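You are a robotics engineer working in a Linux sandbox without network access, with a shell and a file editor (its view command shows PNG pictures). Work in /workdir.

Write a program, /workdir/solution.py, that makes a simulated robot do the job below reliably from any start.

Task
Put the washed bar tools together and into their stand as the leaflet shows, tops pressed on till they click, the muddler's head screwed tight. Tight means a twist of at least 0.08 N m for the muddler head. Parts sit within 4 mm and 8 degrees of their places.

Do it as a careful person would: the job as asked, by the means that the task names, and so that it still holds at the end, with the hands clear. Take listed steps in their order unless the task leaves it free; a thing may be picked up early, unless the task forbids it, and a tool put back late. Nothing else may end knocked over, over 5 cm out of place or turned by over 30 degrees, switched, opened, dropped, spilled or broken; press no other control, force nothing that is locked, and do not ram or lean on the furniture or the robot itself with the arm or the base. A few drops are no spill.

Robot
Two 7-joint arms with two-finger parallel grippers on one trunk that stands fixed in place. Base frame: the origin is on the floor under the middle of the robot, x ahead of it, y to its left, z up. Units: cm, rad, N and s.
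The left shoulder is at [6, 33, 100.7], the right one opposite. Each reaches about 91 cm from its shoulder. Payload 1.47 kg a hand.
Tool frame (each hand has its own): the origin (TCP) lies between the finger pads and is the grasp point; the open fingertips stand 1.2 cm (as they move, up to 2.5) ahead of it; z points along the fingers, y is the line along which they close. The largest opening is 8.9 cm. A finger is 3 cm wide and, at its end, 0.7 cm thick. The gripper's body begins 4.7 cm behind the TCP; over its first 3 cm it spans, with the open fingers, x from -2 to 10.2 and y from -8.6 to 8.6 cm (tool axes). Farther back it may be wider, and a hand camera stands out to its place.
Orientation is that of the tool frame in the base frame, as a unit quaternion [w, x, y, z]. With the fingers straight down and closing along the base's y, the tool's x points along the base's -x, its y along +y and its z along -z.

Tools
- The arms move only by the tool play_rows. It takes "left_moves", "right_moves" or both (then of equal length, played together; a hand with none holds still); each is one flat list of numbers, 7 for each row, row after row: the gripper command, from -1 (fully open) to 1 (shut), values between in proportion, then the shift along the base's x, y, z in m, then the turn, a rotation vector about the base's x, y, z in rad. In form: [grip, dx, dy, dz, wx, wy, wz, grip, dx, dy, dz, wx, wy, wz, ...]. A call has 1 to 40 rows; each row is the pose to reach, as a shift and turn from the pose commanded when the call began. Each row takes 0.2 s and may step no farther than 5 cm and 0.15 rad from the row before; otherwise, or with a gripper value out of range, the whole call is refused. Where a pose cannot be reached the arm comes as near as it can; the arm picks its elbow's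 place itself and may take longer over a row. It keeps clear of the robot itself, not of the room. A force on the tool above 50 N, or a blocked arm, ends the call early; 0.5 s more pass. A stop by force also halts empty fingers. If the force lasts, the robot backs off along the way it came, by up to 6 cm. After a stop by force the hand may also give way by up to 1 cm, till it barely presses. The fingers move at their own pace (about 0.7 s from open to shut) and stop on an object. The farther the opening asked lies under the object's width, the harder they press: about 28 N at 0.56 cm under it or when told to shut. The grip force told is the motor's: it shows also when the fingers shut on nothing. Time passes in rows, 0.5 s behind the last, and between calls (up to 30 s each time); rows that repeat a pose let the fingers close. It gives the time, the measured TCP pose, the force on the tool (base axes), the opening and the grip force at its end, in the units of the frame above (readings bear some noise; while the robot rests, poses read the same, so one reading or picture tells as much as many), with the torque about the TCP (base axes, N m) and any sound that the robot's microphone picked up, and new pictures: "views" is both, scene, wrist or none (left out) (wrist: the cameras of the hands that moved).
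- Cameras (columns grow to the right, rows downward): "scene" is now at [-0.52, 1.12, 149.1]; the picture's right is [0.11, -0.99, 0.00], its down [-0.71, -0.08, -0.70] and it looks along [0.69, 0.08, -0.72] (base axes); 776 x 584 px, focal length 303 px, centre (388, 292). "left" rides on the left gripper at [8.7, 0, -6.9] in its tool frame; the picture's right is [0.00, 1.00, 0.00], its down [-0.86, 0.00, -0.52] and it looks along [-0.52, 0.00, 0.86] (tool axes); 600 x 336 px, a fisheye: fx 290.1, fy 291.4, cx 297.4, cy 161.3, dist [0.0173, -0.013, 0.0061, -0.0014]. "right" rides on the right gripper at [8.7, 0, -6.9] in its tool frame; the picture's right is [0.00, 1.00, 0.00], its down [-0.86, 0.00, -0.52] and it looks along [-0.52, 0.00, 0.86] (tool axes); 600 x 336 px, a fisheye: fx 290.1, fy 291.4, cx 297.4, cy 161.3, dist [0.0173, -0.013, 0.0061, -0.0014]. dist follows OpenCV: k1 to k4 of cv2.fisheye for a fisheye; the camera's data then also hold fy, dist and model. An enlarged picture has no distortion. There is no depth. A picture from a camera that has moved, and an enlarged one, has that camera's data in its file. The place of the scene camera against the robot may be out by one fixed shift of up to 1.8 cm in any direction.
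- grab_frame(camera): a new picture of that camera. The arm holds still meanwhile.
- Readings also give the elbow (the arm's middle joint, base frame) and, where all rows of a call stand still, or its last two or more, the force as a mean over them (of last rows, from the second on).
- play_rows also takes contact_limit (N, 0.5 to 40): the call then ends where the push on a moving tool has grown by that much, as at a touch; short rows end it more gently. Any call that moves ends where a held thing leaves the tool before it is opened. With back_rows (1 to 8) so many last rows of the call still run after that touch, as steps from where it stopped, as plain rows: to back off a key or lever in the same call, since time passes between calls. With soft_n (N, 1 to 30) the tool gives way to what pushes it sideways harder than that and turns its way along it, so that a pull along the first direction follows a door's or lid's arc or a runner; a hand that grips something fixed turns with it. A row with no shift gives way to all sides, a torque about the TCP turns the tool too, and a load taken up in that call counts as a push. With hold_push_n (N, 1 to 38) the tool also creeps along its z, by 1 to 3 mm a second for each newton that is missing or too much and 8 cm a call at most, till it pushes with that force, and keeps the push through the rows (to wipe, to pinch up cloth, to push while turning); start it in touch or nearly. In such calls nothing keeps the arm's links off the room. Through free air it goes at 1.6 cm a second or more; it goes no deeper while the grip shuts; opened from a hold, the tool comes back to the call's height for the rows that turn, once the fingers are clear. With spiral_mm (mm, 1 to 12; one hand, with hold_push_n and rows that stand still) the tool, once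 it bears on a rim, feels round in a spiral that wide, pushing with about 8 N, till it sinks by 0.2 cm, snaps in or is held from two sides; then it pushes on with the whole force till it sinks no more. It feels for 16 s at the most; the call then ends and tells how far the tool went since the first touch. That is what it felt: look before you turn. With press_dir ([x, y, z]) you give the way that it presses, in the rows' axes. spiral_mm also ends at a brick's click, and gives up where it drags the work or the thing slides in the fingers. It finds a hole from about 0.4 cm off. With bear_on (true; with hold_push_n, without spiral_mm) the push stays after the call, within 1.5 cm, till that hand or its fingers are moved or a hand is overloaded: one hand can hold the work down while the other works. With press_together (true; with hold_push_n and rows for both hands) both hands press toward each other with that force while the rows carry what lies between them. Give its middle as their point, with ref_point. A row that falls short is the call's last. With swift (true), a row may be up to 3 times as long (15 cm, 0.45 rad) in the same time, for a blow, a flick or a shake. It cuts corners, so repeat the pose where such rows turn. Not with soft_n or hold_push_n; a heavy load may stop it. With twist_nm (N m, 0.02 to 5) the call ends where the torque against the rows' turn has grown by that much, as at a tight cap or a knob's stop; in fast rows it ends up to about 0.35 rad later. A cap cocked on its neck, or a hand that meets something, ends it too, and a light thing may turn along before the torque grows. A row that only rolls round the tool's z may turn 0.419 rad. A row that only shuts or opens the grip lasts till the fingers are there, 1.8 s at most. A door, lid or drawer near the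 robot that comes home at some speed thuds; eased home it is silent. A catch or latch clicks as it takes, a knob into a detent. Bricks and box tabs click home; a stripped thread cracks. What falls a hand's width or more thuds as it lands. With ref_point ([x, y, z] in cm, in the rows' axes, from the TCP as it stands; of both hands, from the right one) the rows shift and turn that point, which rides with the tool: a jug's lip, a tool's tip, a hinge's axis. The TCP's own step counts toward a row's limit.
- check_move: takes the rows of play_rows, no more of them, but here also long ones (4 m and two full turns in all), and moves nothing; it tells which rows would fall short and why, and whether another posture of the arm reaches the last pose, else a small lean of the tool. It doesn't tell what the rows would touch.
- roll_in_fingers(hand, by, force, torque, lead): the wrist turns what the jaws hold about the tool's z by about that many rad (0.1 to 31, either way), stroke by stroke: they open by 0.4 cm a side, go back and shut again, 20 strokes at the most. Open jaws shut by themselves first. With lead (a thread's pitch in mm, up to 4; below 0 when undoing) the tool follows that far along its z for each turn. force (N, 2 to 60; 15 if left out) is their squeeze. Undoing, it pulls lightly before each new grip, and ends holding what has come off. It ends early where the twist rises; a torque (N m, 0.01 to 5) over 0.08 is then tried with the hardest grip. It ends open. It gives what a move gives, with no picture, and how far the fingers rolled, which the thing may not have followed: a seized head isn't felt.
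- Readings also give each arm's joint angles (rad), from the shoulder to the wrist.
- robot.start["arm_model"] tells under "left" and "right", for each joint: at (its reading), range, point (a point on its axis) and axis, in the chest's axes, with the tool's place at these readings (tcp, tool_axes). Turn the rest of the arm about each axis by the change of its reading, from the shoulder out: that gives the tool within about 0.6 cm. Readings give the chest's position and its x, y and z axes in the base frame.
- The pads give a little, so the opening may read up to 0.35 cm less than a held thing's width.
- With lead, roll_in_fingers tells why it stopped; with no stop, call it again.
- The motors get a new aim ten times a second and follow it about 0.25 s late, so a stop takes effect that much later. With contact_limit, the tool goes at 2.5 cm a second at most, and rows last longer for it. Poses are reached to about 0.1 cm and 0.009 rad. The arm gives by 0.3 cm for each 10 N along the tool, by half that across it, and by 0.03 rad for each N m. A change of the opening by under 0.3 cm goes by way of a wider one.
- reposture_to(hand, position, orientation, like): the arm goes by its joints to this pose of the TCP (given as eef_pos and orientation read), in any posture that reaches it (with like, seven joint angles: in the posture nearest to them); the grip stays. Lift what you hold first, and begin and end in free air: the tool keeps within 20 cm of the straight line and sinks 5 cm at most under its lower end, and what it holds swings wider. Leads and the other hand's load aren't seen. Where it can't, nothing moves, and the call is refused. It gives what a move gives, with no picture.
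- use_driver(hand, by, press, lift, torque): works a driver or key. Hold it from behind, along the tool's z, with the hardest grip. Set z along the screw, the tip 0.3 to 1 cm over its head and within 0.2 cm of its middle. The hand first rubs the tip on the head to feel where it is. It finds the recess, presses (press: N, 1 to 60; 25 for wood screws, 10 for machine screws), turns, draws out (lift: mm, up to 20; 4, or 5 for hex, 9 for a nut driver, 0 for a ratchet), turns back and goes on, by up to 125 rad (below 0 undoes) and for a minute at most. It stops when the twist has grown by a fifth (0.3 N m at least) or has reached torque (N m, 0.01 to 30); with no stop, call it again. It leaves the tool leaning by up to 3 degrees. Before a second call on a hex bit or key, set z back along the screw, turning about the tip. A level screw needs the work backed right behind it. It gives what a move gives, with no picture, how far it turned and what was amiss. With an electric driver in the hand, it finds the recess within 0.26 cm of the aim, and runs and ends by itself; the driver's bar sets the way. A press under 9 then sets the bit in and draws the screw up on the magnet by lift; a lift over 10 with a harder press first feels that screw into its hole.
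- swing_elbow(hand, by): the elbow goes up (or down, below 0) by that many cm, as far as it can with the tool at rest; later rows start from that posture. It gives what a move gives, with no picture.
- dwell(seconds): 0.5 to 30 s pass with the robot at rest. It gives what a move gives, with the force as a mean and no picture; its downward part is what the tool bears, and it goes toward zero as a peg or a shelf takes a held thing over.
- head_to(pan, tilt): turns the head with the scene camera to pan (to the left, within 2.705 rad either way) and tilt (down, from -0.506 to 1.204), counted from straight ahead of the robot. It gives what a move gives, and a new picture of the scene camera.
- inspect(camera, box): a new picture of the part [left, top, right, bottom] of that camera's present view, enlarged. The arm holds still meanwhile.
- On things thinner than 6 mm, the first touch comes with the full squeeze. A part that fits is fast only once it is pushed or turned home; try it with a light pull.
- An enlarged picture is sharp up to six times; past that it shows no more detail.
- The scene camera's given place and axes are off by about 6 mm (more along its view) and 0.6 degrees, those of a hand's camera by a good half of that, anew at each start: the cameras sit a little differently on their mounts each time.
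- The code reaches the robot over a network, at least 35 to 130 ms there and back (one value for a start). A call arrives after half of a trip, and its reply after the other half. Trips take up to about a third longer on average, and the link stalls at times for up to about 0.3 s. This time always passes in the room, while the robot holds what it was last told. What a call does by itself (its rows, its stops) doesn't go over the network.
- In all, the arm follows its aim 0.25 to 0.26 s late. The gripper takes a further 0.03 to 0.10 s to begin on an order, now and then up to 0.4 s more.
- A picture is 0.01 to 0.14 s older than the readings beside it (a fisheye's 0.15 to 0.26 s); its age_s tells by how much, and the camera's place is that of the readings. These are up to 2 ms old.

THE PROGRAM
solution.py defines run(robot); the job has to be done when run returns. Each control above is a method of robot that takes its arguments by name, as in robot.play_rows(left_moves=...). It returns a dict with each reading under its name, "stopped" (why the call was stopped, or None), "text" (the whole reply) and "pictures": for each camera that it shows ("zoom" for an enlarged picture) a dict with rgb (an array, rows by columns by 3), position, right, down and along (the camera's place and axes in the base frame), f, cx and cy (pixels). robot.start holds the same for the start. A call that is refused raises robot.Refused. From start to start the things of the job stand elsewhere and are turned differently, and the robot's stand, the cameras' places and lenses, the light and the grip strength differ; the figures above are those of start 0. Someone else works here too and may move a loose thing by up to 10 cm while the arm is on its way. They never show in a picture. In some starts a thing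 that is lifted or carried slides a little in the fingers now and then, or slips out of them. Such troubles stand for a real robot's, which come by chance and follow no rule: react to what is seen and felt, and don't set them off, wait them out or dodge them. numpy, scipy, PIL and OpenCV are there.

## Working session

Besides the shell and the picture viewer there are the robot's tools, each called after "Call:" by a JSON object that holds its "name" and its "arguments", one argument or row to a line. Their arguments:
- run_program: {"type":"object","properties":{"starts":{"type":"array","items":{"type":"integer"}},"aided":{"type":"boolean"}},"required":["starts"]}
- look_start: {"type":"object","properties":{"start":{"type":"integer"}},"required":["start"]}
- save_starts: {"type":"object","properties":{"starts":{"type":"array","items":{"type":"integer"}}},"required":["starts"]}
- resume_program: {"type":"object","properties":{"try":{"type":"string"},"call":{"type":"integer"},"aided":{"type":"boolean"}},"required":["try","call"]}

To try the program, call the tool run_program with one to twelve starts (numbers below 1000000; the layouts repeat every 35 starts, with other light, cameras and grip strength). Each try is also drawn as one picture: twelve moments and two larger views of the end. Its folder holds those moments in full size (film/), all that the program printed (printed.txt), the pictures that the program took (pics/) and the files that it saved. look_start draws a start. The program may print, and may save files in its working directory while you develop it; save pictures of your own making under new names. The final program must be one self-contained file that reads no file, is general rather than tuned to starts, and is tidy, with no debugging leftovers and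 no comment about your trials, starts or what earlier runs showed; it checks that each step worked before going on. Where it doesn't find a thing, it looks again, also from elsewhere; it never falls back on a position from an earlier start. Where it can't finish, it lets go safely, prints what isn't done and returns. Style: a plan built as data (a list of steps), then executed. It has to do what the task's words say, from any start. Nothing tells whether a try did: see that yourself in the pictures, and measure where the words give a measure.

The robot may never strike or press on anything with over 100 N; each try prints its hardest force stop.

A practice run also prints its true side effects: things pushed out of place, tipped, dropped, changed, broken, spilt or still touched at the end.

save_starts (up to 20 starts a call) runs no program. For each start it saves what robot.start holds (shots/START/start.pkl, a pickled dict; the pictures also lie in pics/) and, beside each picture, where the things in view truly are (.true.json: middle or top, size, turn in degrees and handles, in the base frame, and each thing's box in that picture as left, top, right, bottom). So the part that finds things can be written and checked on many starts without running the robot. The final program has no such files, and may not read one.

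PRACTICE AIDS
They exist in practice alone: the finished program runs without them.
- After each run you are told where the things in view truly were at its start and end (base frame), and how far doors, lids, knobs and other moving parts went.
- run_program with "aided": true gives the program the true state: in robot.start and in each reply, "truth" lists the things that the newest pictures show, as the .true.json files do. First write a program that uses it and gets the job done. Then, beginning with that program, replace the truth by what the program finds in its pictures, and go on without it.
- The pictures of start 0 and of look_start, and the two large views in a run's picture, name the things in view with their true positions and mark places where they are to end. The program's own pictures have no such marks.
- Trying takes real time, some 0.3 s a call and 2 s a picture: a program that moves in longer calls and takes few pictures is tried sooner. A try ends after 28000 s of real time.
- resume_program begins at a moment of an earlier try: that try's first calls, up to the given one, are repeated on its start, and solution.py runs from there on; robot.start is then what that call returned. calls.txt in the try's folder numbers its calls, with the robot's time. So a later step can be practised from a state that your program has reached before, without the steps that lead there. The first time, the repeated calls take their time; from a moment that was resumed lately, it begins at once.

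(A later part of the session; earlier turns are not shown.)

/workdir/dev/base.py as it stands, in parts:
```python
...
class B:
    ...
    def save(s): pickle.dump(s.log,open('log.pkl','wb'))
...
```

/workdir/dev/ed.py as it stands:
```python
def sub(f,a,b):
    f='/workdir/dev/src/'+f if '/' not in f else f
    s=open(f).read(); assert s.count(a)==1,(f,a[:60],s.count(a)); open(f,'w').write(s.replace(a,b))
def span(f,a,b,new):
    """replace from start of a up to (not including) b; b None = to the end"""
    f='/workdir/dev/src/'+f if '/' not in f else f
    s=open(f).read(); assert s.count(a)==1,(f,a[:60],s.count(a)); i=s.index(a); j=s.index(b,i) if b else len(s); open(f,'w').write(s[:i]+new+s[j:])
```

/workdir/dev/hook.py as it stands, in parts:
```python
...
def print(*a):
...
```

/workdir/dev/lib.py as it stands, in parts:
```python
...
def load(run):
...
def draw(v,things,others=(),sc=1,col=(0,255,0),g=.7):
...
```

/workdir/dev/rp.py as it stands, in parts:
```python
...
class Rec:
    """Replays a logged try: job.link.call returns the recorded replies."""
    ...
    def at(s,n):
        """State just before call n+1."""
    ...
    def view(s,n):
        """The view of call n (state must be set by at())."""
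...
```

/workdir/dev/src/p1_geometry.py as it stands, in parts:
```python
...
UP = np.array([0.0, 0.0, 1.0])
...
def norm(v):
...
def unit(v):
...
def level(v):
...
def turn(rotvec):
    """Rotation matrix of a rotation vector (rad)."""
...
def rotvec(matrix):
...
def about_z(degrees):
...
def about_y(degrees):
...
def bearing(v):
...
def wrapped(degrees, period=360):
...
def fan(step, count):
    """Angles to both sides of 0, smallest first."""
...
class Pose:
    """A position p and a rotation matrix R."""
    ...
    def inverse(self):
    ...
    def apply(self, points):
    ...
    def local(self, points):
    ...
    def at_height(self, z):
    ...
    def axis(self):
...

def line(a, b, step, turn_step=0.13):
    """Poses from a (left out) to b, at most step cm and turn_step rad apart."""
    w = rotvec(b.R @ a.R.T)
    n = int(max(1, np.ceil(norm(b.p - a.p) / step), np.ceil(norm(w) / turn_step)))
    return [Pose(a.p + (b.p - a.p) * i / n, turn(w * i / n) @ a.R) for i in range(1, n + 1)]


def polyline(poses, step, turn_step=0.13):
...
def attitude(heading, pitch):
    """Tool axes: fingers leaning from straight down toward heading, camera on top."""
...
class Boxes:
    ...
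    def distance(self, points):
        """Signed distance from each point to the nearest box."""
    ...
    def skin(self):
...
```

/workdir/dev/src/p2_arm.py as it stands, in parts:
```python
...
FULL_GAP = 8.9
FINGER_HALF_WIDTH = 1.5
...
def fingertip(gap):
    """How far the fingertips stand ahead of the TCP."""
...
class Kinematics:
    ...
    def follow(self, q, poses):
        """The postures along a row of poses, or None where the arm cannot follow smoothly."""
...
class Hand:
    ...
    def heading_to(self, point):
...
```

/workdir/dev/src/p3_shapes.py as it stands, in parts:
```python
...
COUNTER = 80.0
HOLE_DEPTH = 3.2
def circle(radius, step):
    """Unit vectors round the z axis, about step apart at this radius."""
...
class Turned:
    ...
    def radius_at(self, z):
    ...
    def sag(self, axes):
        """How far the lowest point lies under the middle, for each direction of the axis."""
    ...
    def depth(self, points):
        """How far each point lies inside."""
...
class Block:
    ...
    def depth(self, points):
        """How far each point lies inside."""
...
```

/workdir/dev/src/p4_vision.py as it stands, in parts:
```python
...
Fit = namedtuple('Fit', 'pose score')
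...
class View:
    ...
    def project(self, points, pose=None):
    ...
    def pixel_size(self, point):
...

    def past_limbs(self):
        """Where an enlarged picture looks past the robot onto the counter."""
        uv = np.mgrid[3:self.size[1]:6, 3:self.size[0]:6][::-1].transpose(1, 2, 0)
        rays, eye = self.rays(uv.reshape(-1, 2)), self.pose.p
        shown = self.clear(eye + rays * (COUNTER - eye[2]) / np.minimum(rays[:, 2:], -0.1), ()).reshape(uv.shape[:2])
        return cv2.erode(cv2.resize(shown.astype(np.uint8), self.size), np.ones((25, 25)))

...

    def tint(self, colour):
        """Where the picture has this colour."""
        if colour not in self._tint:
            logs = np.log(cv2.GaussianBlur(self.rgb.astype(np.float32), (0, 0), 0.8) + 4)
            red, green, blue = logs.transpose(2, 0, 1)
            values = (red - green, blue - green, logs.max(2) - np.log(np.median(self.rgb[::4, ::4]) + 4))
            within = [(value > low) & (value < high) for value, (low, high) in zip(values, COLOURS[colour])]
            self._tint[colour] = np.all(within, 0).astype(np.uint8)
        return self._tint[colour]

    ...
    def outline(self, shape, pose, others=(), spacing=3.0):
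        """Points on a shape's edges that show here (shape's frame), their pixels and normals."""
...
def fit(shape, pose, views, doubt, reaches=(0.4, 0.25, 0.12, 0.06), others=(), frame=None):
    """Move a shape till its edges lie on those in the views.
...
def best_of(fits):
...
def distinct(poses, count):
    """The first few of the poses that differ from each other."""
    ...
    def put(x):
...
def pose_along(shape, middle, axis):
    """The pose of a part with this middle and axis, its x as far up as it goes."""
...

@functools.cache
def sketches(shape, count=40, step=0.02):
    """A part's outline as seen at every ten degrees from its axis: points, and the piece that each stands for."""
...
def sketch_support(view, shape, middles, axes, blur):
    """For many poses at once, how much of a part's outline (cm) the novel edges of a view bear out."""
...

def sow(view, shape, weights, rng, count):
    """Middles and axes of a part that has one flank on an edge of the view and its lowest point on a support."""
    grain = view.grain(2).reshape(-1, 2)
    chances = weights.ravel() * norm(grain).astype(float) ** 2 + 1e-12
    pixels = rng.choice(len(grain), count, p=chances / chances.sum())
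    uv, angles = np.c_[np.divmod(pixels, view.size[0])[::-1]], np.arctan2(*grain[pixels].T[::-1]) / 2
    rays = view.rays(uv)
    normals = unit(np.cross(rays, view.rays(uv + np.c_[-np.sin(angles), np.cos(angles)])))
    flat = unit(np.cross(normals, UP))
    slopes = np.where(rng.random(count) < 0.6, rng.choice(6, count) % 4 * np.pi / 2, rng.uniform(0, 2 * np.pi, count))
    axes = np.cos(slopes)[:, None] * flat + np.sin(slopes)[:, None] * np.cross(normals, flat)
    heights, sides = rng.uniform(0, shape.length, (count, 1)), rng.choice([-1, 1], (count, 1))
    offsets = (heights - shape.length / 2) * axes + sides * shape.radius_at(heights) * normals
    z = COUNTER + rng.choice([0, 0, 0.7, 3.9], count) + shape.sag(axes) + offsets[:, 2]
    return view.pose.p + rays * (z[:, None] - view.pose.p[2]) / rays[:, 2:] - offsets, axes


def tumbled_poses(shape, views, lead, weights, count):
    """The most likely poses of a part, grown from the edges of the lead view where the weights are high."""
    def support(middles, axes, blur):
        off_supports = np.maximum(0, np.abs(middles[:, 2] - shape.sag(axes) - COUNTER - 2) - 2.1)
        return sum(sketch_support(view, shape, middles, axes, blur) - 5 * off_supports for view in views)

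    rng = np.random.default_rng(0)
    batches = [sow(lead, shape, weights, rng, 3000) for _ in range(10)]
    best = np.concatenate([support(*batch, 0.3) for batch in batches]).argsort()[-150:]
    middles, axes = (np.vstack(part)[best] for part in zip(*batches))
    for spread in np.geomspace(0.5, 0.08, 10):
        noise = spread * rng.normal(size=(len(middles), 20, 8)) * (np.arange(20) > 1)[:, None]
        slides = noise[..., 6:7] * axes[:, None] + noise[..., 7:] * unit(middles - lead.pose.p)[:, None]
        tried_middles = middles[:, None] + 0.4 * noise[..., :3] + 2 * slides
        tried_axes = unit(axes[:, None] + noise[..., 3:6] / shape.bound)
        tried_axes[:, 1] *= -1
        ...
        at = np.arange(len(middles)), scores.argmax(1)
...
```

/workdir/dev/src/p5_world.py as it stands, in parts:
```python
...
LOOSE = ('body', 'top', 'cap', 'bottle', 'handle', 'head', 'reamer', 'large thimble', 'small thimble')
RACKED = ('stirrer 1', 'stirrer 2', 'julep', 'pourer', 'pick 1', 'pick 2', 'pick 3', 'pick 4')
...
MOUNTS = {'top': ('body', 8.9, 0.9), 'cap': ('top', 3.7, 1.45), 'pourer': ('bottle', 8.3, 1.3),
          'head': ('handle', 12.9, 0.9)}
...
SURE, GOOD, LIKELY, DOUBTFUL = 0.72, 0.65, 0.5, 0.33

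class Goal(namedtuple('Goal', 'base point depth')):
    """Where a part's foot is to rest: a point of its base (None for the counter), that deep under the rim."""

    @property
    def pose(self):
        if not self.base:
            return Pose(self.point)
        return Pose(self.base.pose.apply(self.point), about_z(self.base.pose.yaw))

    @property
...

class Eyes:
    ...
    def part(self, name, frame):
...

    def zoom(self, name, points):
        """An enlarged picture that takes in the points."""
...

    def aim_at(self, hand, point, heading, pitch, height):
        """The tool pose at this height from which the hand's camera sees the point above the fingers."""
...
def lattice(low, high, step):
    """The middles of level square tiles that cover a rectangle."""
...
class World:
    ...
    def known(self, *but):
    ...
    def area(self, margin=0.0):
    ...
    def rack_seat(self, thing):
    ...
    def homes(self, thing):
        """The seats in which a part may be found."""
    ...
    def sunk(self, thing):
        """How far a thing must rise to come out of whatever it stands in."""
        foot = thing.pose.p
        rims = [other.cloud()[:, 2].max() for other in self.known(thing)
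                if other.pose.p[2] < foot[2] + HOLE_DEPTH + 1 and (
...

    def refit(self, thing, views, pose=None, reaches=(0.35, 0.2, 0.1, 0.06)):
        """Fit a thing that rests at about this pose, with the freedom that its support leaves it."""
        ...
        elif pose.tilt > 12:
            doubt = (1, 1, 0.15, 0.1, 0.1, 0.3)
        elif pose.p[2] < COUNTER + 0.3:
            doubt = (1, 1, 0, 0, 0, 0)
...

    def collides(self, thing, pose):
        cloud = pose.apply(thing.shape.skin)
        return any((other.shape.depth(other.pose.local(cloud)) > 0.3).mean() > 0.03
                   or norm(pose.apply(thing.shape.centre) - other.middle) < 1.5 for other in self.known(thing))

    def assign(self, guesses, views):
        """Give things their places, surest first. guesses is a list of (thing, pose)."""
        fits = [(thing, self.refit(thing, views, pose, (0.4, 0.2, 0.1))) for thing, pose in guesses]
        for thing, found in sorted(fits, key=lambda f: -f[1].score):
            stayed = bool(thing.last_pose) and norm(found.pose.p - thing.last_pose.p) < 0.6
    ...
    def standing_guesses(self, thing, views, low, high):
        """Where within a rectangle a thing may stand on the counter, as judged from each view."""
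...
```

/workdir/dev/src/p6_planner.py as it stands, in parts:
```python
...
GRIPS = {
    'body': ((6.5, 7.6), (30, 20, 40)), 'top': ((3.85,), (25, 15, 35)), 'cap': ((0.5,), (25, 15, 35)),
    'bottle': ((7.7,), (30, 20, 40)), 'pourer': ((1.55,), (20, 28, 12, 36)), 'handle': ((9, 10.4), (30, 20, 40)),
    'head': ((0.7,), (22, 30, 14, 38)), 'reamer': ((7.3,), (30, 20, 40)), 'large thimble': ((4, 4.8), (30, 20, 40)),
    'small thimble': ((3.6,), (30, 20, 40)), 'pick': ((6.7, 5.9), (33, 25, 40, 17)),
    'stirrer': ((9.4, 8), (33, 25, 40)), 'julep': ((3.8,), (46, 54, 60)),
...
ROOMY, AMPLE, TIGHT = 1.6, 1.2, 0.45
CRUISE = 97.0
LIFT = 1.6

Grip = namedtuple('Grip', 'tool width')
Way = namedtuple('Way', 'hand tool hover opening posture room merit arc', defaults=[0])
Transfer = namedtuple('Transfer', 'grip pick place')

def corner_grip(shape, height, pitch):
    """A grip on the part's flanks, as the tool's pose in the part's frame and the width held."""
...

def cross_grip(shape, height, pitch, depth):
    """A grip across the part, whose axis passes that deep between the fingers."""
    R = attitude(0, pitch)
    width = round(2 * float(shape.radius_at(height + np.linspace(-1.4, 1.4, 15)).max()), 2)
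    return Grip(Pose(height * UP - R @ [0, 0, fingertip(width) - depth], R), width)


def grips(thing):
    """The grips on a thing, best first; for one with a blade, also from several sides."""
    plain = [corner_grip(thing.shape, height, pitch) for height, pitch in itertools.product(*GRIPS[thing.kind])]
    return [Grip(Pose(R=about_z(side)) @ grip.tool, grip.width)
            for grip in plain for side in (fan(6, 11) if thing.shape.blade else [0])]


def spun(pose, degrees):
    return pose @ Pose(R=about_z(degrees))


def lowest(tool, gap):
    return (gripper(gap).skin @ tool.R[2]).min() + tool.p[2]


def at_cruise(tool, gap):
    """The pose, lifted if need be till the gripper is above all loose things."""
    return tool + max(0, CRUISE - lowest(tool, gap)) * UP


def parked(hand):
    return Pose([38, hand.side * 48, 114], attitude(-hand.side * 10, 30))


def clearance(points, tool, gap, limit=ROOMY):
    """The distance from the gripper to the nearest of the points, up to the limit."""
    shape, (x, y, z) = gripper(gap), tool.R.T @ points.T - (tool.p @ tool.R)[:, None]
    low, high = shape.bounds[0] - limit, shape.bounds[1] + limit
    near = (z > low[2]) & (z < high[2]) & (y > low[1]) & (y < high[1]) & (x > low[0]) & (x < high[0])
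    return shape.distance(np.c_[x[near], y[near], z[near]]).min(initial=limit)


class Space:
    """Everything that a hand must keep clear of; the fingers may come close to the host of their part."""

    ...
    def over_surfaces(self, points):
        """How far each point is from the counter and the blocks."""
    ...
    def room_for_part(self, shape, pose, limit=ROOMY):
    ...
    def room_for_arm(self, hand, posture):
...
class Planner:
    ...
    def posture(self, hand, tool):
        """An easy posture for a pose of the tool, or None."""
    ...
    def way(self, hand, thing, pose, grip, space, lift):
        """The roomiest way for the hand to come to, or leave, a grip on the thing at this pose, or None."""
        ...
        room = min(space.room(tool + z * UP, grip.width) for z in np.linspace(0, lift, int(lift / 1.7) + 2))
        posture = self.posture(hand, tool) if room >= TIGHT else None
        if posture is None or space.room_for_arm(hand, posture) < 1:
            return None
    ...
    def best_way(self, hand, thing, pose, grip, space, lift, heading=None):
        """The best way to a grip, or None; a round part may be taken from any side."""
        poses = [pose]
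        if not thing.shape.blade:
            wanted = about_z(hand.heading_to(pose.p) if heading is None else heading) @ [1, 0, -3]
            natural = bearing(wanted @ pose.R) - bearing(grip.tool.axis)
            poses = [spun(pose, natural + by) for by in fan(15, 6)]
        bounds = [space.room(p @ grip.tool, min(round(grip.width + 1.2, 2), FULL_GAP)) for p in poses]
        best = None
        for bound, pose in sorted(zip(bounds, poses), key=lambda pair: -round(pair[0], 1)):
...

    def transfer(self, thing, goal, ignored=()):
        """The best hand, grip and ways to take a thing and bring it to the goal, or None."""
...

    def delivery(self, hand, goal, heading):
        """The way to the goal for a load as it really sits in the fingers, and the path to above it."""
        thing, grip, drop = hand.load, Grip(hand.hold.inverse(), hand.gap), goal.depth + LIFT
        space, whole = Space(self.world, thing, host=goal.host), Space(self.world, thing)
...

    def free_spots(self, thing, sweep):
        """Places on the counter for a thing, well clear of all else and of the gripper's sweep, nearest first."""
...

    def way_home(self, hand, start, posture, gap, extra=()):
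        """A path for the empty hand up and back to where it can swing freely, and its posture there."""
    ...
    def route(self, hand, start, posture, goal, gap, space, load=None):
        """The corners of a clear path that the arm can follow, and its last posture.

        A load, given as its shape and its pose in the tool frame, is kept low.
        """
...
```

```bash
cd /workdir/runs; python3 - <<'EOF'
import re,glob
for f in sorted(glob.glob('01[35]_start*/trace.txt')):
    for l in open(f):
        m=re.search(r'in hand (.*?) \[.*moved \[(.*?)\]',l)
        if m:
            v=[float(x) for x in m[2].split()]
            if max(map(abs,v))>0.35: print(f[:12],l.strip()[:170])
        if 'left the fingers' in l: print(f[:12],l.strip())
EOF
cd /workdir/dev; sed -i "s/for run,a,b in .*/for run,a,b in (('013_start1',60,70),):/" w1.py; python3 w1.py | cut -c1-200 | head -40
```

```text
013_start1/t #65 t116 PRINT body: the body left the fingers
013_start5/t #416 t646 in hand large thimble [54.48 9.69 80.56] tilt 3.4 yaw 8 moved [ 0.18 -0.14 -0.59] score 0.64 n8 TRUE d[-0.18  0.12  0.56] yaw 200.0 {'tilt': 1}
013_start5/t #608 t810 in hand large thimble [54.24 1.20 80.58] tilt 1.8 yaw 8 moved [-0.09  0.03 -0.4 ] score 0.77 n2 TRUE d[-0.   -0.04  0.08] yaw 200.0 {'tilt': 1}
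013_start9/t #465 t738 in hand large thimble [53.21 11.64 80.56] tilt 0.9 yaw 8 moved [-0.21  0.01 -0.76] score 0.64 n8 TRUE d[-0.03 -0.12  0.56] yaw 80.0 {'tilt': 1}
013_start9/t #624 t1018 in hand small thimble [60.56 9.86 84.31] tilt 2.2 yaw 49 moved [ 0.05  0.17 -0.72] score 0.72 n8 TRUE d[0.03 0.07 0.21] yaw 45.0 {'tilt': 1}
013_start9/t #996 t1473 in hand pick 4 [60.19 -19.25 85.19] tilt 19.8 yaw -214 moved [0.   0.13 0.39] score 0.64 n8 TRUE d[-0.01 -0.01  0.22] yaw 142.0 {'tilt': 1}
013_start9/t #1842 t3127 in hand pick 4 [59.82 -6.54 86.69] tilt 42.5 yaw -142 moved [0.17 0.1  1.72] score 0.51 n44 TRUE d[0.07 0.09 0.5 ] yaw 217.0 {'tilt': 2}
013_start9/t #1854 t3144 in hand pick 4 [59.69 -6.76 87.78] tilt 77.5 yaw -169 moved [ 0.09 -0.1   2.77] score 0.55 n8 TRUE d[ 0.07  0.2  -1.74] yaw 215.0 {'tilt': 7}
015_start10/ #98 t161 PRINT top: the top left the fingers
015_start11/ #211 t320 in hand julep [72.57 11.81 85.00] tilt 2.1 yaw 0 moved [0.37 0.05 0.01] score 0.53 n38 TRUE d[ 0.22  0.07 -0.01] yaw -1.0 {'tilt': 0}
015_start11/ #664 t964 in hand small thimble [60.36 14.63 85.41] tilt 2.5 yaw -266 moved [-0.06 -0.15  0.39] score 0.75 n20 TRUE d[0.09 0.14 0.01] yaw 71.0 {'tilt': 6}
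015_start12/ #68 t122 PRINT body: the body left the fingers
015_start16/ #232 t362 in hand stirrer 1 [66.84 -4.99 83.87] tilt 1.6 yaw -0 moved [-0.44 -0.06 -1.55] score 0.75 n20 TRUE d[-0.11  0.01 -0.08] yaw 4.0 {'tilt': 1}
015_start16/ #576 t889 in hand small thimble [55.41 4.82 84.70] tilt 1.3 yaw -251 moved [-0.02  0.04 -0.36] score 0.90 n2 TRUE d[-0.01  0.06 -0.41] yaw 110.0 {'tilt': 0}
015_start17/ #95 t165 PRINT top: the top left the fingers
013_start1
60 grab_frame None None gap None gf None F None rows None  []
61 play_rows 107.5 [68.95, 34.33, 93.67] gap 7.41 gf 0.0 F [-0.6, -0.7, 0.2] rows 1  []
62 play_rows 110.1 [68.95, 34.36, 89.2] gap 7.41 gf 0.1 F [-0.7, -0.4, 0.1] rows 10  []
[[ 0.    0.    0.    0.    0.    0.    0.    0.    0.    0.  ]
 [ 0.    0.    0.    0.    0.    0.    0.    0.    0.    0.  ]
 [-0.45 -0.9  -1.35 -1.8  -2.25 -2.7  -3.15 -3.6  -4.05 -4.5 ]
 [ 0.    0.    0.    0.    0.    0.    0.    0.    0.    0.  ]
 [ 0.    0.    0.    0.    0.    0.    0.    0.    0.    0.  ]
 [ 0.    0.    0.    0.    0.    0.    0.    0.    0.    0.  ]]
63 play_rows 111.6 [68.94, 34.38, 89.2] gap 5.61 gf 27.7 F [0.1, 0.7, 0.3] rows 1  []
64 play_rows 113.0 [68.91, 34.38, 90.85] gap 5.61 gf 28.1 F [0.0, -0.8, -1.1] rows 4  []
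65 play_rows 115.6 [61.62, 29.7, 95.84] gap 0.02 gf 22.2 F [0.4, -0.1, 0.6] rows 21 stopped in row 8 (left hand): the held thing left the tool; the comman []
[[  0.     0.     0.    -2.04  -4.07  -6.11  -8.15 -10.19 -12.22 -14.26 -16.3  -16.3  -14.63 -12.95 -11.28  -9.61  -7.94  -6.27  -4.6   -4.6   -4.6 ]
 [  0.     0.     0.    -1.27  -2.55  -3.82  -5.09  -6.36  -7.64  -8.91 -10.18 -10.18 -11.64 -13.09 -14.54 -16.   -17.45 -18.91 -20.36 -20.36 -20.36]
 [  2.5    5.     5.     5.     5.     5.     5.     5.     5.     5.     5.     5.     5.     5.     5.     5.     5.     5.     5.     5.     4.03]
 [  0.     0.     0.    -0.    -0.    -0.    -0.    -0.    -0.    -0.    -0.    -0.    -0.    -0.    -0.    -0.    -0.    -0.    -0.    -0.    -0.  ]
 [  0.     0.     0.    -0.    -0.    -0.    -0.    -0.    -0.    -0.    -0.    -0.    -0.    -0.    -0.    -0.    -0.    -0.    -0.    -0.    -0.  ]
 [  0.     0.     0.    -0.    -0.01  -0.01  -0.02  -0.02  -0.03  -0.03  -0.03  -0.03  -0.04  -0.04  -0.05  -0.05  -0.06  -0.06  -0.07  -0.07  -0.07]]
66 play_rows 119.8 [38.19, 48.21, 113.85] gap 0.02 gf 21.9 F [0.6, 0.2, -0.5] rows 14  []
[[  0.     0.     0.    -2.62  -5.25  -7.87 -10.5  -13.12 -15.75 -18.37 -21.   -23.62 -23.62 -23.62]
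 [  0.     0.     0.     2.03   4.07   6.1    8.13  10.17  12.2   14.23  16.27  18.3   18.3   18.3 ]
 [  2.02   4.04   4.04   5.6    7.17   8.74  10.31  11.88  13.45  15.02  16.59  18.16  18.16  18.16]
 [  0.     0.     0.     0.     0.     0.     0.     0.     0.     0.     0.     0.     0.     0.  ]
 [  0.     0.     0.     0.     0.     0.     0.     0.     0.     0.     0.     0.     0.     0.  ]
 [  0.     0.     0.    -0.02  -0.04  -0.06  -0.08  -0.1   -0.12  -0.14  -0.16  -0.18  -0.18  -0.18]]
67 reposture_to 120.7 [38.08, 48.0, 113.96] gap 0.02 gf 22.3 F [0.6, 0.1, -1.2] rows None  []
68 inspect None None gap None gf None F None rows None  []
69 inspect None None gap None gf None F None rows None  []
70 play_rows 124.9 [46.2, 35.61, 104.01] gap 0.02 gf 21.9 F [0.2, 0.0, -0.1] rows 5  []
```

```bash
cd /workdir/dev; grep -A24 survey ../runs/015_start10/trace.txt | cut -c1-100; cat > w2.py <<'EOF'
from rp import *
R=Rec('015_start10'); j=R.at(102); ims=[]
for n in (101,):
    v=R.view(n); ims.append(draw(v,R.w.known(),R.w.known(),1.5))
save(ims[0],'/tmp/a.png')
EOF
python3 w2.py
```

```text
#51 t62 survey 
      stand [71.17 6.83 84.00] tilt 0.0 yaw 0
      rack [78.24 -17.43 83.80] tilt 0.0 yaw 0
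      body [73.66 31.89 80.00] tilt 0.0 yaw 0
      top [56.14 24.44 80.00] tilt 0.0 yaw 0
      cap [59.52 0.66 80.00] tilt 0.0 yaw 0
      bottle [72.23 24.77 80.00] tilt 0.0 yaw 0
      handle [62.91 21.92 80.00] tilt 0.0 yaw 0
      head [54.98 10.27 80.00] tilt 0.0 yaw 0
      reamer [56.53 -27.80 80.00] tilt 0.0 yaw 0
      large thimble [63.85 -29.77 80.00] tilt 0.0 yaw 0
      small thimble [55.63 -5.79 80.00] tilt 0.0 yaw 0
      stirrer 1 [72.21 -13.96 80.60] tilt 0.1 yaw 2
      stirrer 2 [72.23 -20.95 80.60] tilt 0.2 yaw 2
      julep [78.22 -17.45 80.60] tilt 0.3 yaw 0
      pourer [56.20 -14.00 82.50] tilt 0.0 yaw 0
      pick 1 [61.36 -13.99 80.60] tilt 1.3 yaw 0
      pick 2 [61.34 -20.99 80.60] tilt 1.3 yaw 0
      pick 3 [66.76 -13.98 80.60] tilt 1.2 yaw 0
      pick 4 [66.76 -20.99 80.60] tilt 1.4 yaw 0
      red syrup [66.22 45.17 80.00] tilt 0.0 yaw 0
      green syrup [57.49 47.55 80.00] tilt 0.0 yaw 0
      carafe [90.98 22.01 80.00] tilt 0.0 yaw 0
      kettle [96.29 -3.61 80.00] tilt 0.0 yaw 0
      cup 1 [63.19 -48.99 80.00] tilt 0.0 yaw 0
```

View /tmp/a.png

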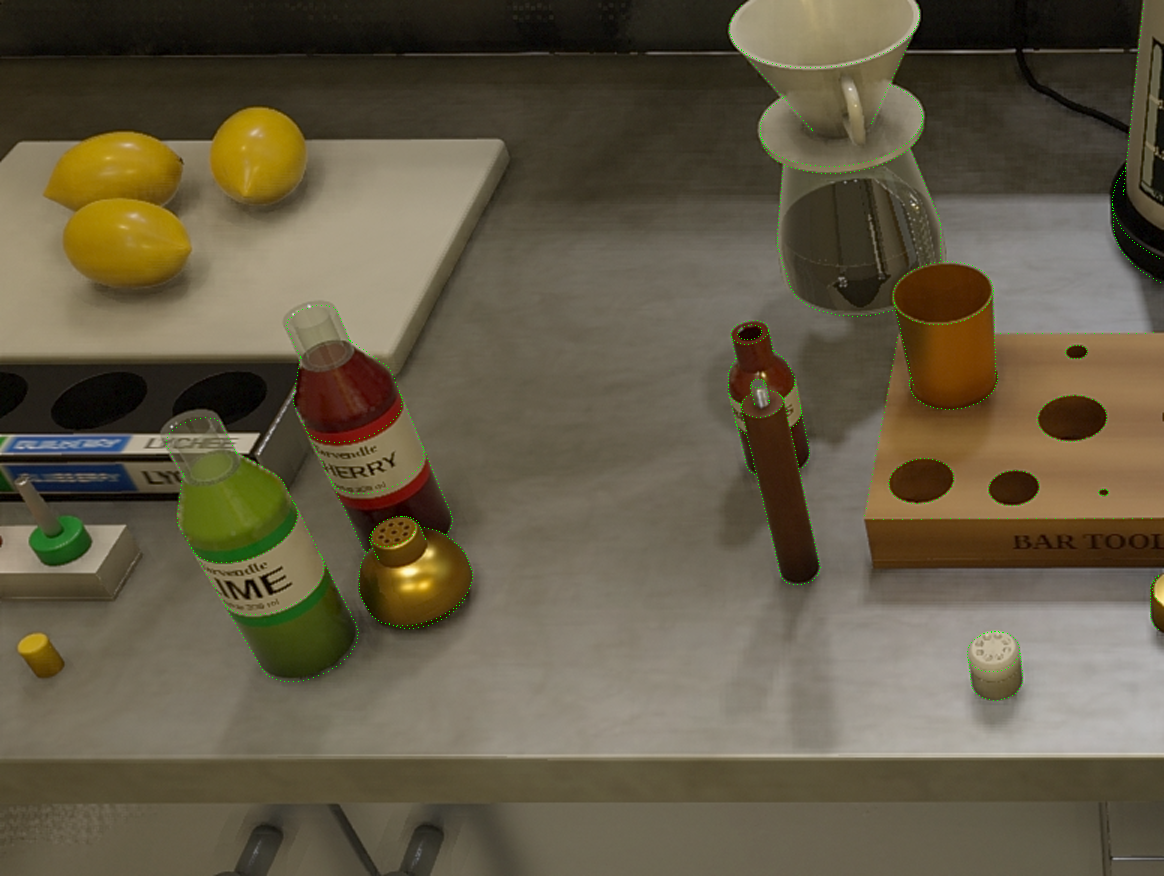

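```bash
cd /workdir/dev; cat > w3.py <<'EOF'
from rp import *
R=Rec('015_start10'); j=R.at(102); h=j.hands[0]; A=h.arm
print(np.c_[A.low,A.high].T)
for x,y in ((45,25),(55,10),(65,25),(75,10),(80,0),(55,-15)):
  for z in (86,95):
    out=[]
    for d in (-60,-30,0,30,60):
        hd=h.heading_to(np.array([x,y,z]))+d
        p=Pose([x,y,z],attitude(hd,30)); q=j.planner.posture(h,p)
        if q is None: out.append('  -  '); continue
        q0=q; hi=30; lo=30
        for l in range(35,125,5):
            r=A.follow(q,[Pose(p.p,attitude(hd,l))])
            if not r: break
            q=r[-1]; hi=l
        q1=q; q=q0
        for l in range(25,-60,-5):
            r=A.follow(q,[Pose(p.p,attitude(hd,l))])
            if not r: break
            q=r[-1]; lo=l
        out.append('%d..%d(q6 %.1f)'%(lo,hi,q1[5]))
    print(x,y,z,out)
EOF
python3 w3.py
```

```text
[[-3.054 -2.025 -3.054 -0.052 -3.054 -1.658 -3.054]
 [ 3.054  2.059  3.054  3.159  3.054  3.107  3.054]]
45 25 86 ['-55..95(q6 2.1)', '-55..100(q6 0.0)', '-55..65(q6 -1.5)', '-55..100(q6 0.0)', '-55..95(q6 2.1)']
45 25 95 ['-55..120(q6 2.6)', '-55..100(q6 -0.2)', '-55..50(q6 -0.3)', '-55..100(q6 -0.2)', '-55..120(q6 2.6)']
55 10 86 ['-55..120(q6 2.0)', '-45..95(q6 1.6)', '-35..80(q6 -1.5)', '-45..95(q6 1.6)', '-55..120(q6 2.0)']
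55 10 95 ['-55..120(q6 2.1)', '-35..120(q6 2.1)', '-30..90(q6 -1.6)', '-35..120(q6 2.1)', '-55..120(q6 2.1)']
65 25 86 ['-45..120(q6 1.8)', '-30..90(q6 1.2)', '-25..90(q6 -1.6)', '-30..90(q6 1.2)', '-45..120(q6 1.8)']
65 25 95 ['-40..120(q6 1.9)', '-20..120(q6 1.9)', '-20..95(q6 -1.5)', '-20..120(q6 1.9)', '-40..120(q6 1.9)']
75 10 86 ['10..120(q6 1.5)', '5..90(q6 -0.2)', '5..115(q6 -1.5)', '5..90(q6 -0.2)', '10..120(q6 1.5)']
75 10 95 ['20..120(q6 1.5)', '10..95(q6 0.7)', '10..120(q6 -1.5)', '10..95(q6 0.7)', '20..120(q6 1.5)']
80 0 86 ['  -  ', '30..95(q6 0.1)', '25..100(q6 -1.0)', '30..95(q6 0.1)', '  -  ']
80 0 95 ['  -  ', '  -  ', '30..110(q6 -1.1)', '  -  ', '  -  ']
55 -15 86 ['-10..120(q6 1.6)', '-5..65(q6 0.0)', '-5..105(q6 -1.5)', '-5..65(q6 0.0)', '-10..120(q6 1.6)']
55 -15 95 ['0..120(q6 1.6)', '0..105(q6 1.2)', '0..110(q6 -1.6)', '0..105(q6 1.2)', '0..120(q6 1.6)']
```

```bash
cd /workdir/dev; cat > /workdir/dev/m1.py <<'EOF'
from ed import *
# ---------------- planner
P='p6_planner.py'
sub(P,"""    'body': ((6.5, 7.6), (30, 20, 40)),""","""    'body': ((5.5, 6.5, 7.6), (30, 20, 40)),""")
sub(P,"""LIFT = 1.6

Grip = namedtuple('Grip', 'tool width')
""","""LIFT, SLIDE = 3.0, 1.6
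# Leans of the tool against a part's axis, and depths of the axis between the fingers, for parts that are hard to get at.
ODD_PITCHES = (65, 55, 75, 45, 82, 90, 30, 15, 105, 120, 135)
ODD_DEPTHS = (1.7, 1.3, 0.9, 0.6, 0.4, 0.25, 0.12, 0, -0.15, -0.3)

Grip = namedtuple('Grip', 'tool width merit', defaults=[0])
""")
sub(P,"""Transfer = namedtuple('Transfer', 'grip pick place')""","""Transfer = namedtuple('Transfer', 'grip pick place goal')""")
span(P,'def cross_grip(','def spun(pose','''def cross_grip(shape, height, pitch, depth):
    """A grip across the part, whose axis passes that deep between the fingers; its merit is the length pinched."""
    R, heights = attitude(0, pitch), np.arange(0.05, shape.z[-1], 0.1)
    x, _, z = Pose(height * UP + depth * R[:, 2], R).local(heights[:, None] * UP).T
    margins = np.minimum(FINGER_HALF_WIDTH - np.abs(x), np.minimum(-z, z + 4))
    radii = shape.radius_at(heights) * (margins > 0)
    width = round(2 * float(radii.max()), 2)
    pinched = np.clip(margins[radii > radii.max() - 0.1] / np.clip(width / 2, 0.3, 0.8), 0, 1).sum() / 10
    return Grip(Pose(height * UP - R @ [0, 0, fingertip(width) - depth], R), width, min(pinched, 1.5))


def from_side(grip, degrees):
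    return grip._replace(tool=Pose(R=about_z(degrees)) @ grip.tool)


def grips(thing):
    """The usual grips on a thing, best first; for one with a blade, also from several sides."""
    plain = [corner_grip(thing.shape, height, pitch) for height, pitch in itertools.product(*GRIPS[thing.kind])]
    return [from_side(grip, side) for grip in plain for side in (fan(6, 11) if thing.shape.blade else [0])]


@functools.cache
def odd_grips(shape):
    """For each lean and height the grips across a part, deepest first, that hold it well and meet no wider part."""
    flanks = np.vstack([shape.skin + 0.2 * UP, shape.skin - 0.2 * UP])
    heights = np.linspace(0.25 * shape.length, shape.z[-1] + 0.5, min(9, int(shape.length) + 3))
    families = [[cross_grip(shape, height, pitch, depth) for depth in ODD_DEPTHS]
                for pitch, height in itertools.product(ODD_PITCHES, heights)]
    return [[grip for grip in family if grip.merit > 0.55
             and clearance(flanks, grip.tool, round(grip.width + 0.2, 1), 0.3) > 0] for family in families]


def underside(pose):
    """The side of a tilted part that faces down."""
    return bearing(-pose.R[2])


def askew(pose):
    return 15 < pose.tilt < 165


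''')
sub(P,"""        posture = self.posture(hand, tool) if room >= TIGHT else None
""","""        fits = room >= TIGHT and clearance(space.host, tool, grip.width, 0.3) > 0.12
        posture = self.posture(hand, tool) if fits else None
""")
span(P,"""        poses = [pose]
        if not thing.shape.blade:""","""        bounds = [space.room""","""        wanted = about_z(hand.heading_to(pose.p) if heading is None else heading) @ [1, 0, -3]
        natural = (underside(pose) if askew(pose) else bearing(wanted @ pose.R)) - bearing(grip.tool.axis)
        spins = [180 * round(natural / 180)] if thing.shape.blade else natural + np.array(fan(15, 6))
        poses = [spun(pose, spin) for spin in spins]
""")
span(P,"    def transfer(self, thing, goal","    def delivery(",'''    def space_around(self, thing, ignored):
        """The space in which a thing is to be picked up."""
        host = self.world.goal(thing).host
        on_host = host and host.pose and norm(level(thing.middle - host.middle)) < 2
        return Space(self.world, thing, *ignored, host=host if on_host else None)

    def can_carry(self, thing, transfer, space):
        grip, pick, place, goal = transfer
        return self.route(pick.hand, pick.tool + (self.world.sunk(thing) + LIFT) * UP, pick.posture,
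                          place.tool + (goal.depth + LIFT) * UP, grip.width, space, (thing.shape, grip.tool.inverse()))[0]

    def transfer(self, thing, goal, ignored=()):
        """The best hand, usual grip and ways to take a thing and bring it to the goal, or None."""
        here, there = self.space_around(thing, ignored), Space(self.world, thing, *ignored, host=goal.host)
        whole, lift = Space(self.world, thing, *ignored), self.world.sunk(thing) + LIFT
        best, best_merit, choice = None, -np.inf, grips(thing)
        hands = sorted(self.world.hands, key=lambda hand: -hand.side * (thing.pose.p[1] + goal.pose.p[1]))
        for (h, hand), (g, grip) in itertools.product(enumerate(hands), enumerate(choice)):
            place = self.best_way(hand, thing, goal.pose, grip, there, goal.depth + LIFT)
            pick = place and self.best_way(hand, thing, thing.pose, grip, here, lift)
            if not pick:
                continue
            merit = min(pick.merit, place.merit) + 0.2 * (pick.merit + place.merit) - 0.2 * g / len(choice) - 0.05 * h
            if merit > best_merit and self.can_carry(thing, Transfer(grip, pick, place, goal), whole):
                best, best_merit = Transfer(grip, pick, place, goal), merit
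                if min(pick.room, place.room) >= AMPLE:
                    break
        return best

    def odd_picks(self, thing, space):
        """For each hand, lean and height, a grip that it can get on a thing and the way to it."""
        pose, lift = thing.pose, self.world.sunk(thing) + LIFT
        sides = underside(pose) + np.array(fan(15, 3)) if askew(pose) else range(0, 360, 15)
        for family in odd_grips(thing.shape):
            options = []
            for side in sides:
                for grip in (from_side(grip, side) for grip in family):
                    room = space.room(pose @ grip.tool, min(round(grip.width + 1.2, 2), FULL_GAP))
                    if room >= TIGHT:
                        options.append((room + grip.merit - abs((pose @ grip.tool).R[2, 1]), grip))
                        break
            for hand in self.world.hands:
                outward = 0.6 * unit(level(pose.p - hand.arm.shoulder)) @ pose.R
                ranked = sorted(options, key=lambda option: -option[0] - outward @ option[1].tool.axis)[:7]
                ways = ((grip, self.way(hand, thing, pose, grip, space, lift)) for _, grip in ranked)
                yield from itertools.islice(((grip, way) for grip, way in ways if way), 1)

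    def stopovers(self, thing):
        """Places to set a part down so as to take it anew: seated, standing, about to tip upright, or lying."""
        shape = thing.shape
        if thing.name in RACKED:
            seat = self.world.rack_seat(thing)
            yield from [seat] * (not self.world.collides(thing, seat.pose) and norm(seat.pose.p - thing.pose.p) > 1)
        tilts = [0] * (thing.name in LOOSE) + [22] * (shape.length < 2.3 * shape.r[1]) + [90]
        for tilt in tilts:
            for heading in fan(50, 1) if tilt else [0]:
                R = about_z(heading) @ about_y(tilt)
                resting = Pose(shape.sag(R.T[2:])[0] * UP - R @ shape.centre, R)
                yield from itertools.islice(self.free_spots(thing, resting), 3)

    def rescue(self, thing, goal, ignored=()):
        """A transfer for a part that no usual grip gets, to its goal or else to a stopover, or None."""
        whole = Space(self.world, thing, *ignored)
        picks = list(self.odd_picks(thing, self.space_around(thing, ignored)))
        for end in itertools.chain([goal], self.stopovers(thing)) if picks else ():
            there = Space(self.world, thing, *ignored, host=end.host)
            transfers = [Transfer(grip, pick, self.best_way(pick.hand, thing, end.pose, grip, there, end.depth + LIFT), end)
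                         for grip, pick in picks]
            for transfer in sorted((t for t in transfers if t.place), key=lambda t: -ease(t))[:8]:
                if self.can_carry(thing, transfer, whole):
                    return transfer
        return None

''')
sub(P,'''class Space:
''','''def ease(transfer):
    """How good an odd transfer is: a long pinch, room at both ends, and a tool that does not end up level."""
    grip, pick, place, _ = transfer
    return grip.merit + pick.merit + min(place.room, AMPLE) / 2 - 2 * max(place.tool.axis[2], -0.45)


class Space:
''')
span(P,"    def free_spots(","    def way_home(",'''    def free_spots(self, thing, resting=Pose(), sweep=()):
        """Places on the counter for a thing, well clear of all else and of the gripper's sweep, handiest first."""
        space, (low, high), found = Space(self.world, thing), self.world.area(-4), []
        for xy in sorted(lattice(low, high, 2), key=lambda xy: norm(xy - thing.pose.p[:2]) + 1.5 * norm(xy * [1, 0.5])):
            pose = resting + [*xy, COUNTER]
            cloud = pose.apply(thing.shape.skin[::2])
            if (all(norm(xy - other) > 7 for other in found) and cloud[:, 0].min() > low[0]
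                    and space.room_for_part(thing.shape, pose, 4) >= 4
                    and all(block.shape.solid.distance(block.pose.local(cloud)).min() > 2.5 for block in space.blocks)
                    and all(clearance(cloud, tool, gap, 2.5) >= 2.5 for tool, gap in sweep)):
                found.append(xy)
                yield Goal(None, pose.p, 0, pose.R)

''')
span(P,"        A load, given as its shape",None,'''        A load, given as its shape and its pose in the tool frame, is kept low, but has room to slide a little.
        """
        def clear(tool):
            if not load:
                return space.room(tool, gap, 3) > 2.5
            shape, parts = load[0], [tool @ load[1] + -sag * UP for sag in (SLIDE, 0)]
            return (space.over_surfaces(parts[0].apply(shape.skin)).min() > 1.2 and space.room(tool, gap) > 1.5
                    and all(space.room_for_part(shape, part) > 1.2 for part in parts))

        def paths():
            floor = min(start.p[2], goal.p[2])
            if not load:
                floor = min(CRUISE + max(pose.p[2] - lowest(pose, gap) for pose in (start, goal)), 112)
            roll = np.diff([wrapped(pose.yaw + 180 - hand.heading_to(pose.p)) for pose in (start, goal)])[0]
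            halfway = start.R @ turn(rotvec(start.R.T @ about_z(-roll) @ goal.R) / 2)
            for height, pull in itertools.product(np.arange(floor, 122, 1.0), (0, 7, 14)):
                a, b = (pose.at_height(max(height, pose.p[2])) for pose in (start, goal))
                middle = Pose((a.p + b.p) / 2 - [pull, 0, 0], about_z(roll / 2) @ halfway)
                if not (pull and load and middle.p[0] < self.world.area()[0][0] + 6):
                    yield [a, middle, b] if pull or abs(roll) > 90 else [a, b]

        clear_paths = (path for path in paths() if all(map(clear, [path[0], path[-1], *polyline(path, 1.5)])))
        for path in itertools.islice(clear_paths, 12):
            postures = hand.arm.follow(posture, polyline([start, *path, goal], 2.5))
            if postures and min(space.room_for_arm(hand, q) for q in postures[::3]) > 1:
                return [*path, goal], postures[-1]
        return None, None
''')
sub(P,'''        thing, grip, drop = hand.load, Grip(hand.hold.inverse(), hand.gap), goal.depth + LIFT''','''        thing, grip, drop = hand.load, Grip(hand.hold.inverse(), hand.gap), goal.depth + LIFT''')

# ---------------- world
W='p5_world.py'
sub(W,'''class Goal(namedtuple('Goal', 'base point depth')):
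    """Where a part's foot is to rest: a point of its base (None for the counter), that deep under the rim."""''','''class Goal(namedtuple('Goal', 'base point depth axes', defaults=[None])):
    """Where a part's foot is to rest: a point of its base, that deep under the rim; with no base, in the open."""''')
sub(W,"            return Pose(self.point)\n","            return Pose(self.point, self.axes)\n")
span(W,"    def zoom(self, name, points):","    def aim_at(",'''    def frame(self, name, points):
        """The part of a camera's present view that takes in the points."""
        plain = self.plain[name]
        place = self.hands[name].pose @ self.on_tool[name] if name in self.hands else plain.stated
        uv = np.clip(plain.project(points, place @ plain.camera.mount), 0, plain.size)
        size = np.clip(np.ptp(uv, axis=0) + 10, 120, plain.size)
        corner = np.clip((uv.min(0) + uv.max(0) - size) / 2, 0, plain.size - size)
        return (*corner, *(corner + size))

    def zoom(self, name, points):
        return self.part(name, self.frame(name, points))

''')
span(W,"        foot = thing.pose.p\n        rims","    def refit(self",'''        cloud = thing.cloud()
        foot = cloud[cloud[:, 2].argmin()]
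        rims = [other.cloud()[:, 2].max() for other in self.known(thing) if (
            other.shape.solid.distance(other.pose.local(foot[None]))[0] < 0 if isinstance(other.shape, Block)
            else other.pose.p[2] < foot[2] - 1 and norm(level(thing.middle - other.middle)) < other.shape.radius)]
        return max(0, max(rims, default=0) - foot[2])

''')
sub(W,"""            doubt = (1, 1, 0.15, 0.1, 0.1, 0.3)
""","""            doubt = (1, 1, 0, 0, 0, 0.2)
""")
span(W,"    def collides(self","    def assign(",'''    def collides(self, thing, pose):
        """Whether a thing cannot be at this pose for another that is there."""
        cloud, middle = pose.apply(thing.shape.skin), pose.apply(thing.shape.centre)
        others = [other for other in self.known(thing) if not any(
            MOUNTS.get(a.name, [None])[0] == b.name for a, b in ((thing, other), (other, thing)))]
        return any(norm(middle - other.middle) < 1.5 or 'thimble' not in other.name
                   and (other.shape.depth(other.pose.local(cloud)) > 0.3).mean() > 0.03 for other in others)

''')
open('src/'+W,'a').write('''
    def suspect_points(self, thing, views):
        """Points near which a fallen part may lie, likeliest first, from what is new in the head's views."""
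        shape, last, found = thing.shape, (thing.last_pose or self.stand.pose).p, []
        for view in views:
            view.mark_unexplained(self.known(), solid=True)
            for pose in tumbled_poses(shape, [view], view, 3):
                middle, eye = pose.apply(shape.centre), view.pose.p
                point = eye + (middle - eye) * (COUNTER + 2.5 - eye[2]) / (middle[2] - eye[2])
                support = sketch_support(view, shape, middle[None], pose.axis[None], 0.12)[0]
                found.append((support / (1 + (norm(level(point - last)) / 35) ** 2), point))
        points = []
        for point in [point for _, point in sorted(found, key=lambda f: -f[0])[:4]] + [level(last) + (COUNTER + 2.5) * UP]:
            if all(norm(point - other) > 4 for other in points):
                points.append(point)
        return points

    def fit_fallen(self, thing, head, close, point):
        """The best fit near a point of a part that may lie at any tilt."""
        shape, others = thing.shape, self.known(thing)
        head = max(head, key=lambda view: -norm(view.project(point) - view.centre))
        for view in close:
            view.mark_unexplained(others)
        views = [head, *close]
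        starts = [pose for lead in views[:2] for pose in tumbled_poses(shape, views, lead, 4)]
        starts = [spun(pose, spin) for pose in distinct(starts, 6) for spin in range(0, 180 if shape.blade else 1, 45)]
        starts += [goal.pose for goal in self.homes(thing)]
        starts += [pose for _, pose in self.standing_guesses(thing, [head], point[:2] - 7, point[:2] + 7)]

        def attempt(pose):
            found = fit(shape, pose, views, (1, 1, 1, 0.2, 0.2, 0.3 if shape.blade else 0), (0.3, 0.15, 0.08), others,
                        pose @ Pose(shape.centre))
            possible = (found.pose.apply(shape.skin)[:, 2].min() > COUNTER - 0.5 and not self.collides(thing, found.pose)
                        and sum(len(view.outline(shape, found.pose, others)[0]) > 25 for view in close) > 1)
            return found if possible else Fit(pose, -1)

        best = best_of(attempt(pose) for pose in starts if norm(level(pose.p - point)) < 16)
        if best.score < DOUBTFUL:
            return best
        best = best_of([best, attempt(end_for_end(shape, best.pose))])
        return self.refit(thing, views, self.at_rest(thing, best.pose), (0.15, 0.08))

    def at_rest(self, thing, pose):
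        """The pose, moved onto the seat or surface that it all but rests on."""
        shape, middle = thing.shape, pose.apply(thing.shape.centre)
        for home in self.homes(thing):
            if pose.tilt < 8 and norm(home.pose.p - pose.p) < 0.5:
                return Pose(home.pose.p, about_z(pose.yaw))
        if thing.name in LOOSE and abs(pose.axis[2]) > 0.99:
            pose = pose_along(shape, middle, np.sign(pose.axis[2]) * UP)
        floors = np.array([COUNTER, *(block.pose.p[2] - z for block in (self.stand, self.rack) for z in (0, HOLE_DEPTH))])
        gaps = floors - pose.apply(shape.skin)[:, 2].min()
        gap = gaps[np.abs(gaps).argmin()] if abs(gaps[0]) > 0.45 else gaps[0]
        return pose + gap * UP if abs(gap) < 0.5 else pose
''')

# ---------------- vision
V='p4_vision.py'
span(V,"    def past_limbs(self):","    def tint(self",'''    def open_counter(self, low, high):
        """Where an enlarged picture looks past the robot onto a rectangle of the counter."""
        uv = np.mgrid[3:self.size[1]:6, 3:self.size[0]:6][::-1].transpose(1, 2, 0)
        rays, eye = self.rays(uv.reshape(-1, 2)), self.pose.p
        points = eye + rays * (COUNTER - eye[2]) / np.minimum(rays[:, 2:], -0.1)
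        shown = self.clear(points, ()) & ((points[:, :2] > low) & (points[:, :2] < high)).all(1)
        return cv2.erode(cv2.resize(shown.reshape(uv.shape[:2]).astype(np.uint8), self.size), np.ones((25, 25)))

    def changes(self, earlier):
        """Where the picture differs from an earlier one of the same view."""
        low, high = (spread(earlier.image, np.ones((3, 3))) for spread in (cv2.erode, cv2.dilate))
        changed = np.uint8(norm(cv2.GaussianBlur(self.image - np.clip(self.image, low, high), (0, 0), 1)) > 0.04)
        _, labels, stats, _ = cv2.connectedComponentsWithStats(changed)
        return cv2.dilate(changed & (stats[labels, cv2.CC_STAT_AREA] > 25), np.ones((7, 7)))

    def mark_unexplained(self, things, solid=False):
        """Take the things' edges, or all that the turned ones cover, out of what is novel."""
        for thing in things:
            uv = self.outline(thing.shape, thing.pose, [other for other in things if other is not thing], 2)[1]
            for u, v in uv:
                cv2.circle(self.novel, (round(u), round(v)), round(0.12 / self.pixel_size(thing.middle)) + 1, 0, -1)
            if solid and len(uv) and isinstance(thing.shape, Turned):
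                cv2.fillConvexPoly(self.novel, cv2.convexHull(uv.round().astype(np.int32)), 0)

''')
sub(V,"def sow(view, shape, weights, rng, count):","def sow(view, shape, rng, count):")
sub(V,"one flank on an edge of the view","one flank on a novel edge of the view")
sub(V,"chances = weights.ravel() *","chances = view.novel.ravel() *")
sub(V,'''def tumbled_poses(shape, views, lead, weights, count):
    """The most likely poses of a part, grown from the edges of the lead view where the weights are high."""''','''def tumbled_poses(shape, views, lead, count):
    """The most likely poses of a part, grown from the novel edges of the lead view."""''')
sub(V,"""    rng = np.random.default_rng(0)
    batches = [sow(lead, shape, weights, rng, 3000)""","""    if lead.novel.sum() < 30:
        return []
    rng = np.random.default_rng(0)
    batches = [sow(lead, shape, rng, 3000)""")
sub(V,'''@functools.cache
def sketches(''','''def end_for_end(shape, pose):
    return pose @ Pose(shape.length * UP, about_y(180))


@functools.cache
def sketches(''')
sub(V,"        put(x)\n\n\n\n#","        put(x)\n\n\n#")
# spun belongs to geometry
sub(P,'''def spun(pose, degrees):
    return pose @ Pose(R=about_z(degrees))


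''','')
sub('p1_geometry.py','''def line(a, b, step''','''def spun(pose, degrees):
    return pose @ Pose(R=about_z(degrees))


def line(a, b, step''')
EOF
python3 m1.py; grep -n "faint\|searches" src/*.py | cut -c1-160
```

```text
src/p3_shapes.py:226:    A faint thing is one that was missed in a picture although it had not moved. A block's pose follows the
src/p3_shapes.py:232:        self.faint, self.searches = False, 0
src/p3_shapes.py:244:        self.last_pose, self.pose, self.searches = self.pose, None, 0
src/p4_vision.py:88:        """The way edges run at each pixel, as a vector of twice their angle; short where they are faint."""
src/p5_world.py:195:            block.anchor, block.faint = pose, False
src/p5_world.py:235:            telling = [view for view in views if not thing.faint and self.shows(thing, view)]
src/p5_world.py:263:                thing.pose, thing.faint = found.pose, stayed
src/p7_job.py:93:            if any(thing.searches < SEARCHES for thing in world.missing()):
src/p7_job.py:98:            thing.searches += 1
src/p7_job.py:100:                thing.pose, thing.faint = thing.last_pose, True
src/p7_job.py:109:                thing.faint = True
src/p7_job.py:140:        elif not thing.faint:
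src/p7_job.py:156:                thing.searches = 0
src/p7_job.py:321:        thing.pose, thing.faint = Pose(goal.pose.p, about_z(thing.pose.yaw)), False
```

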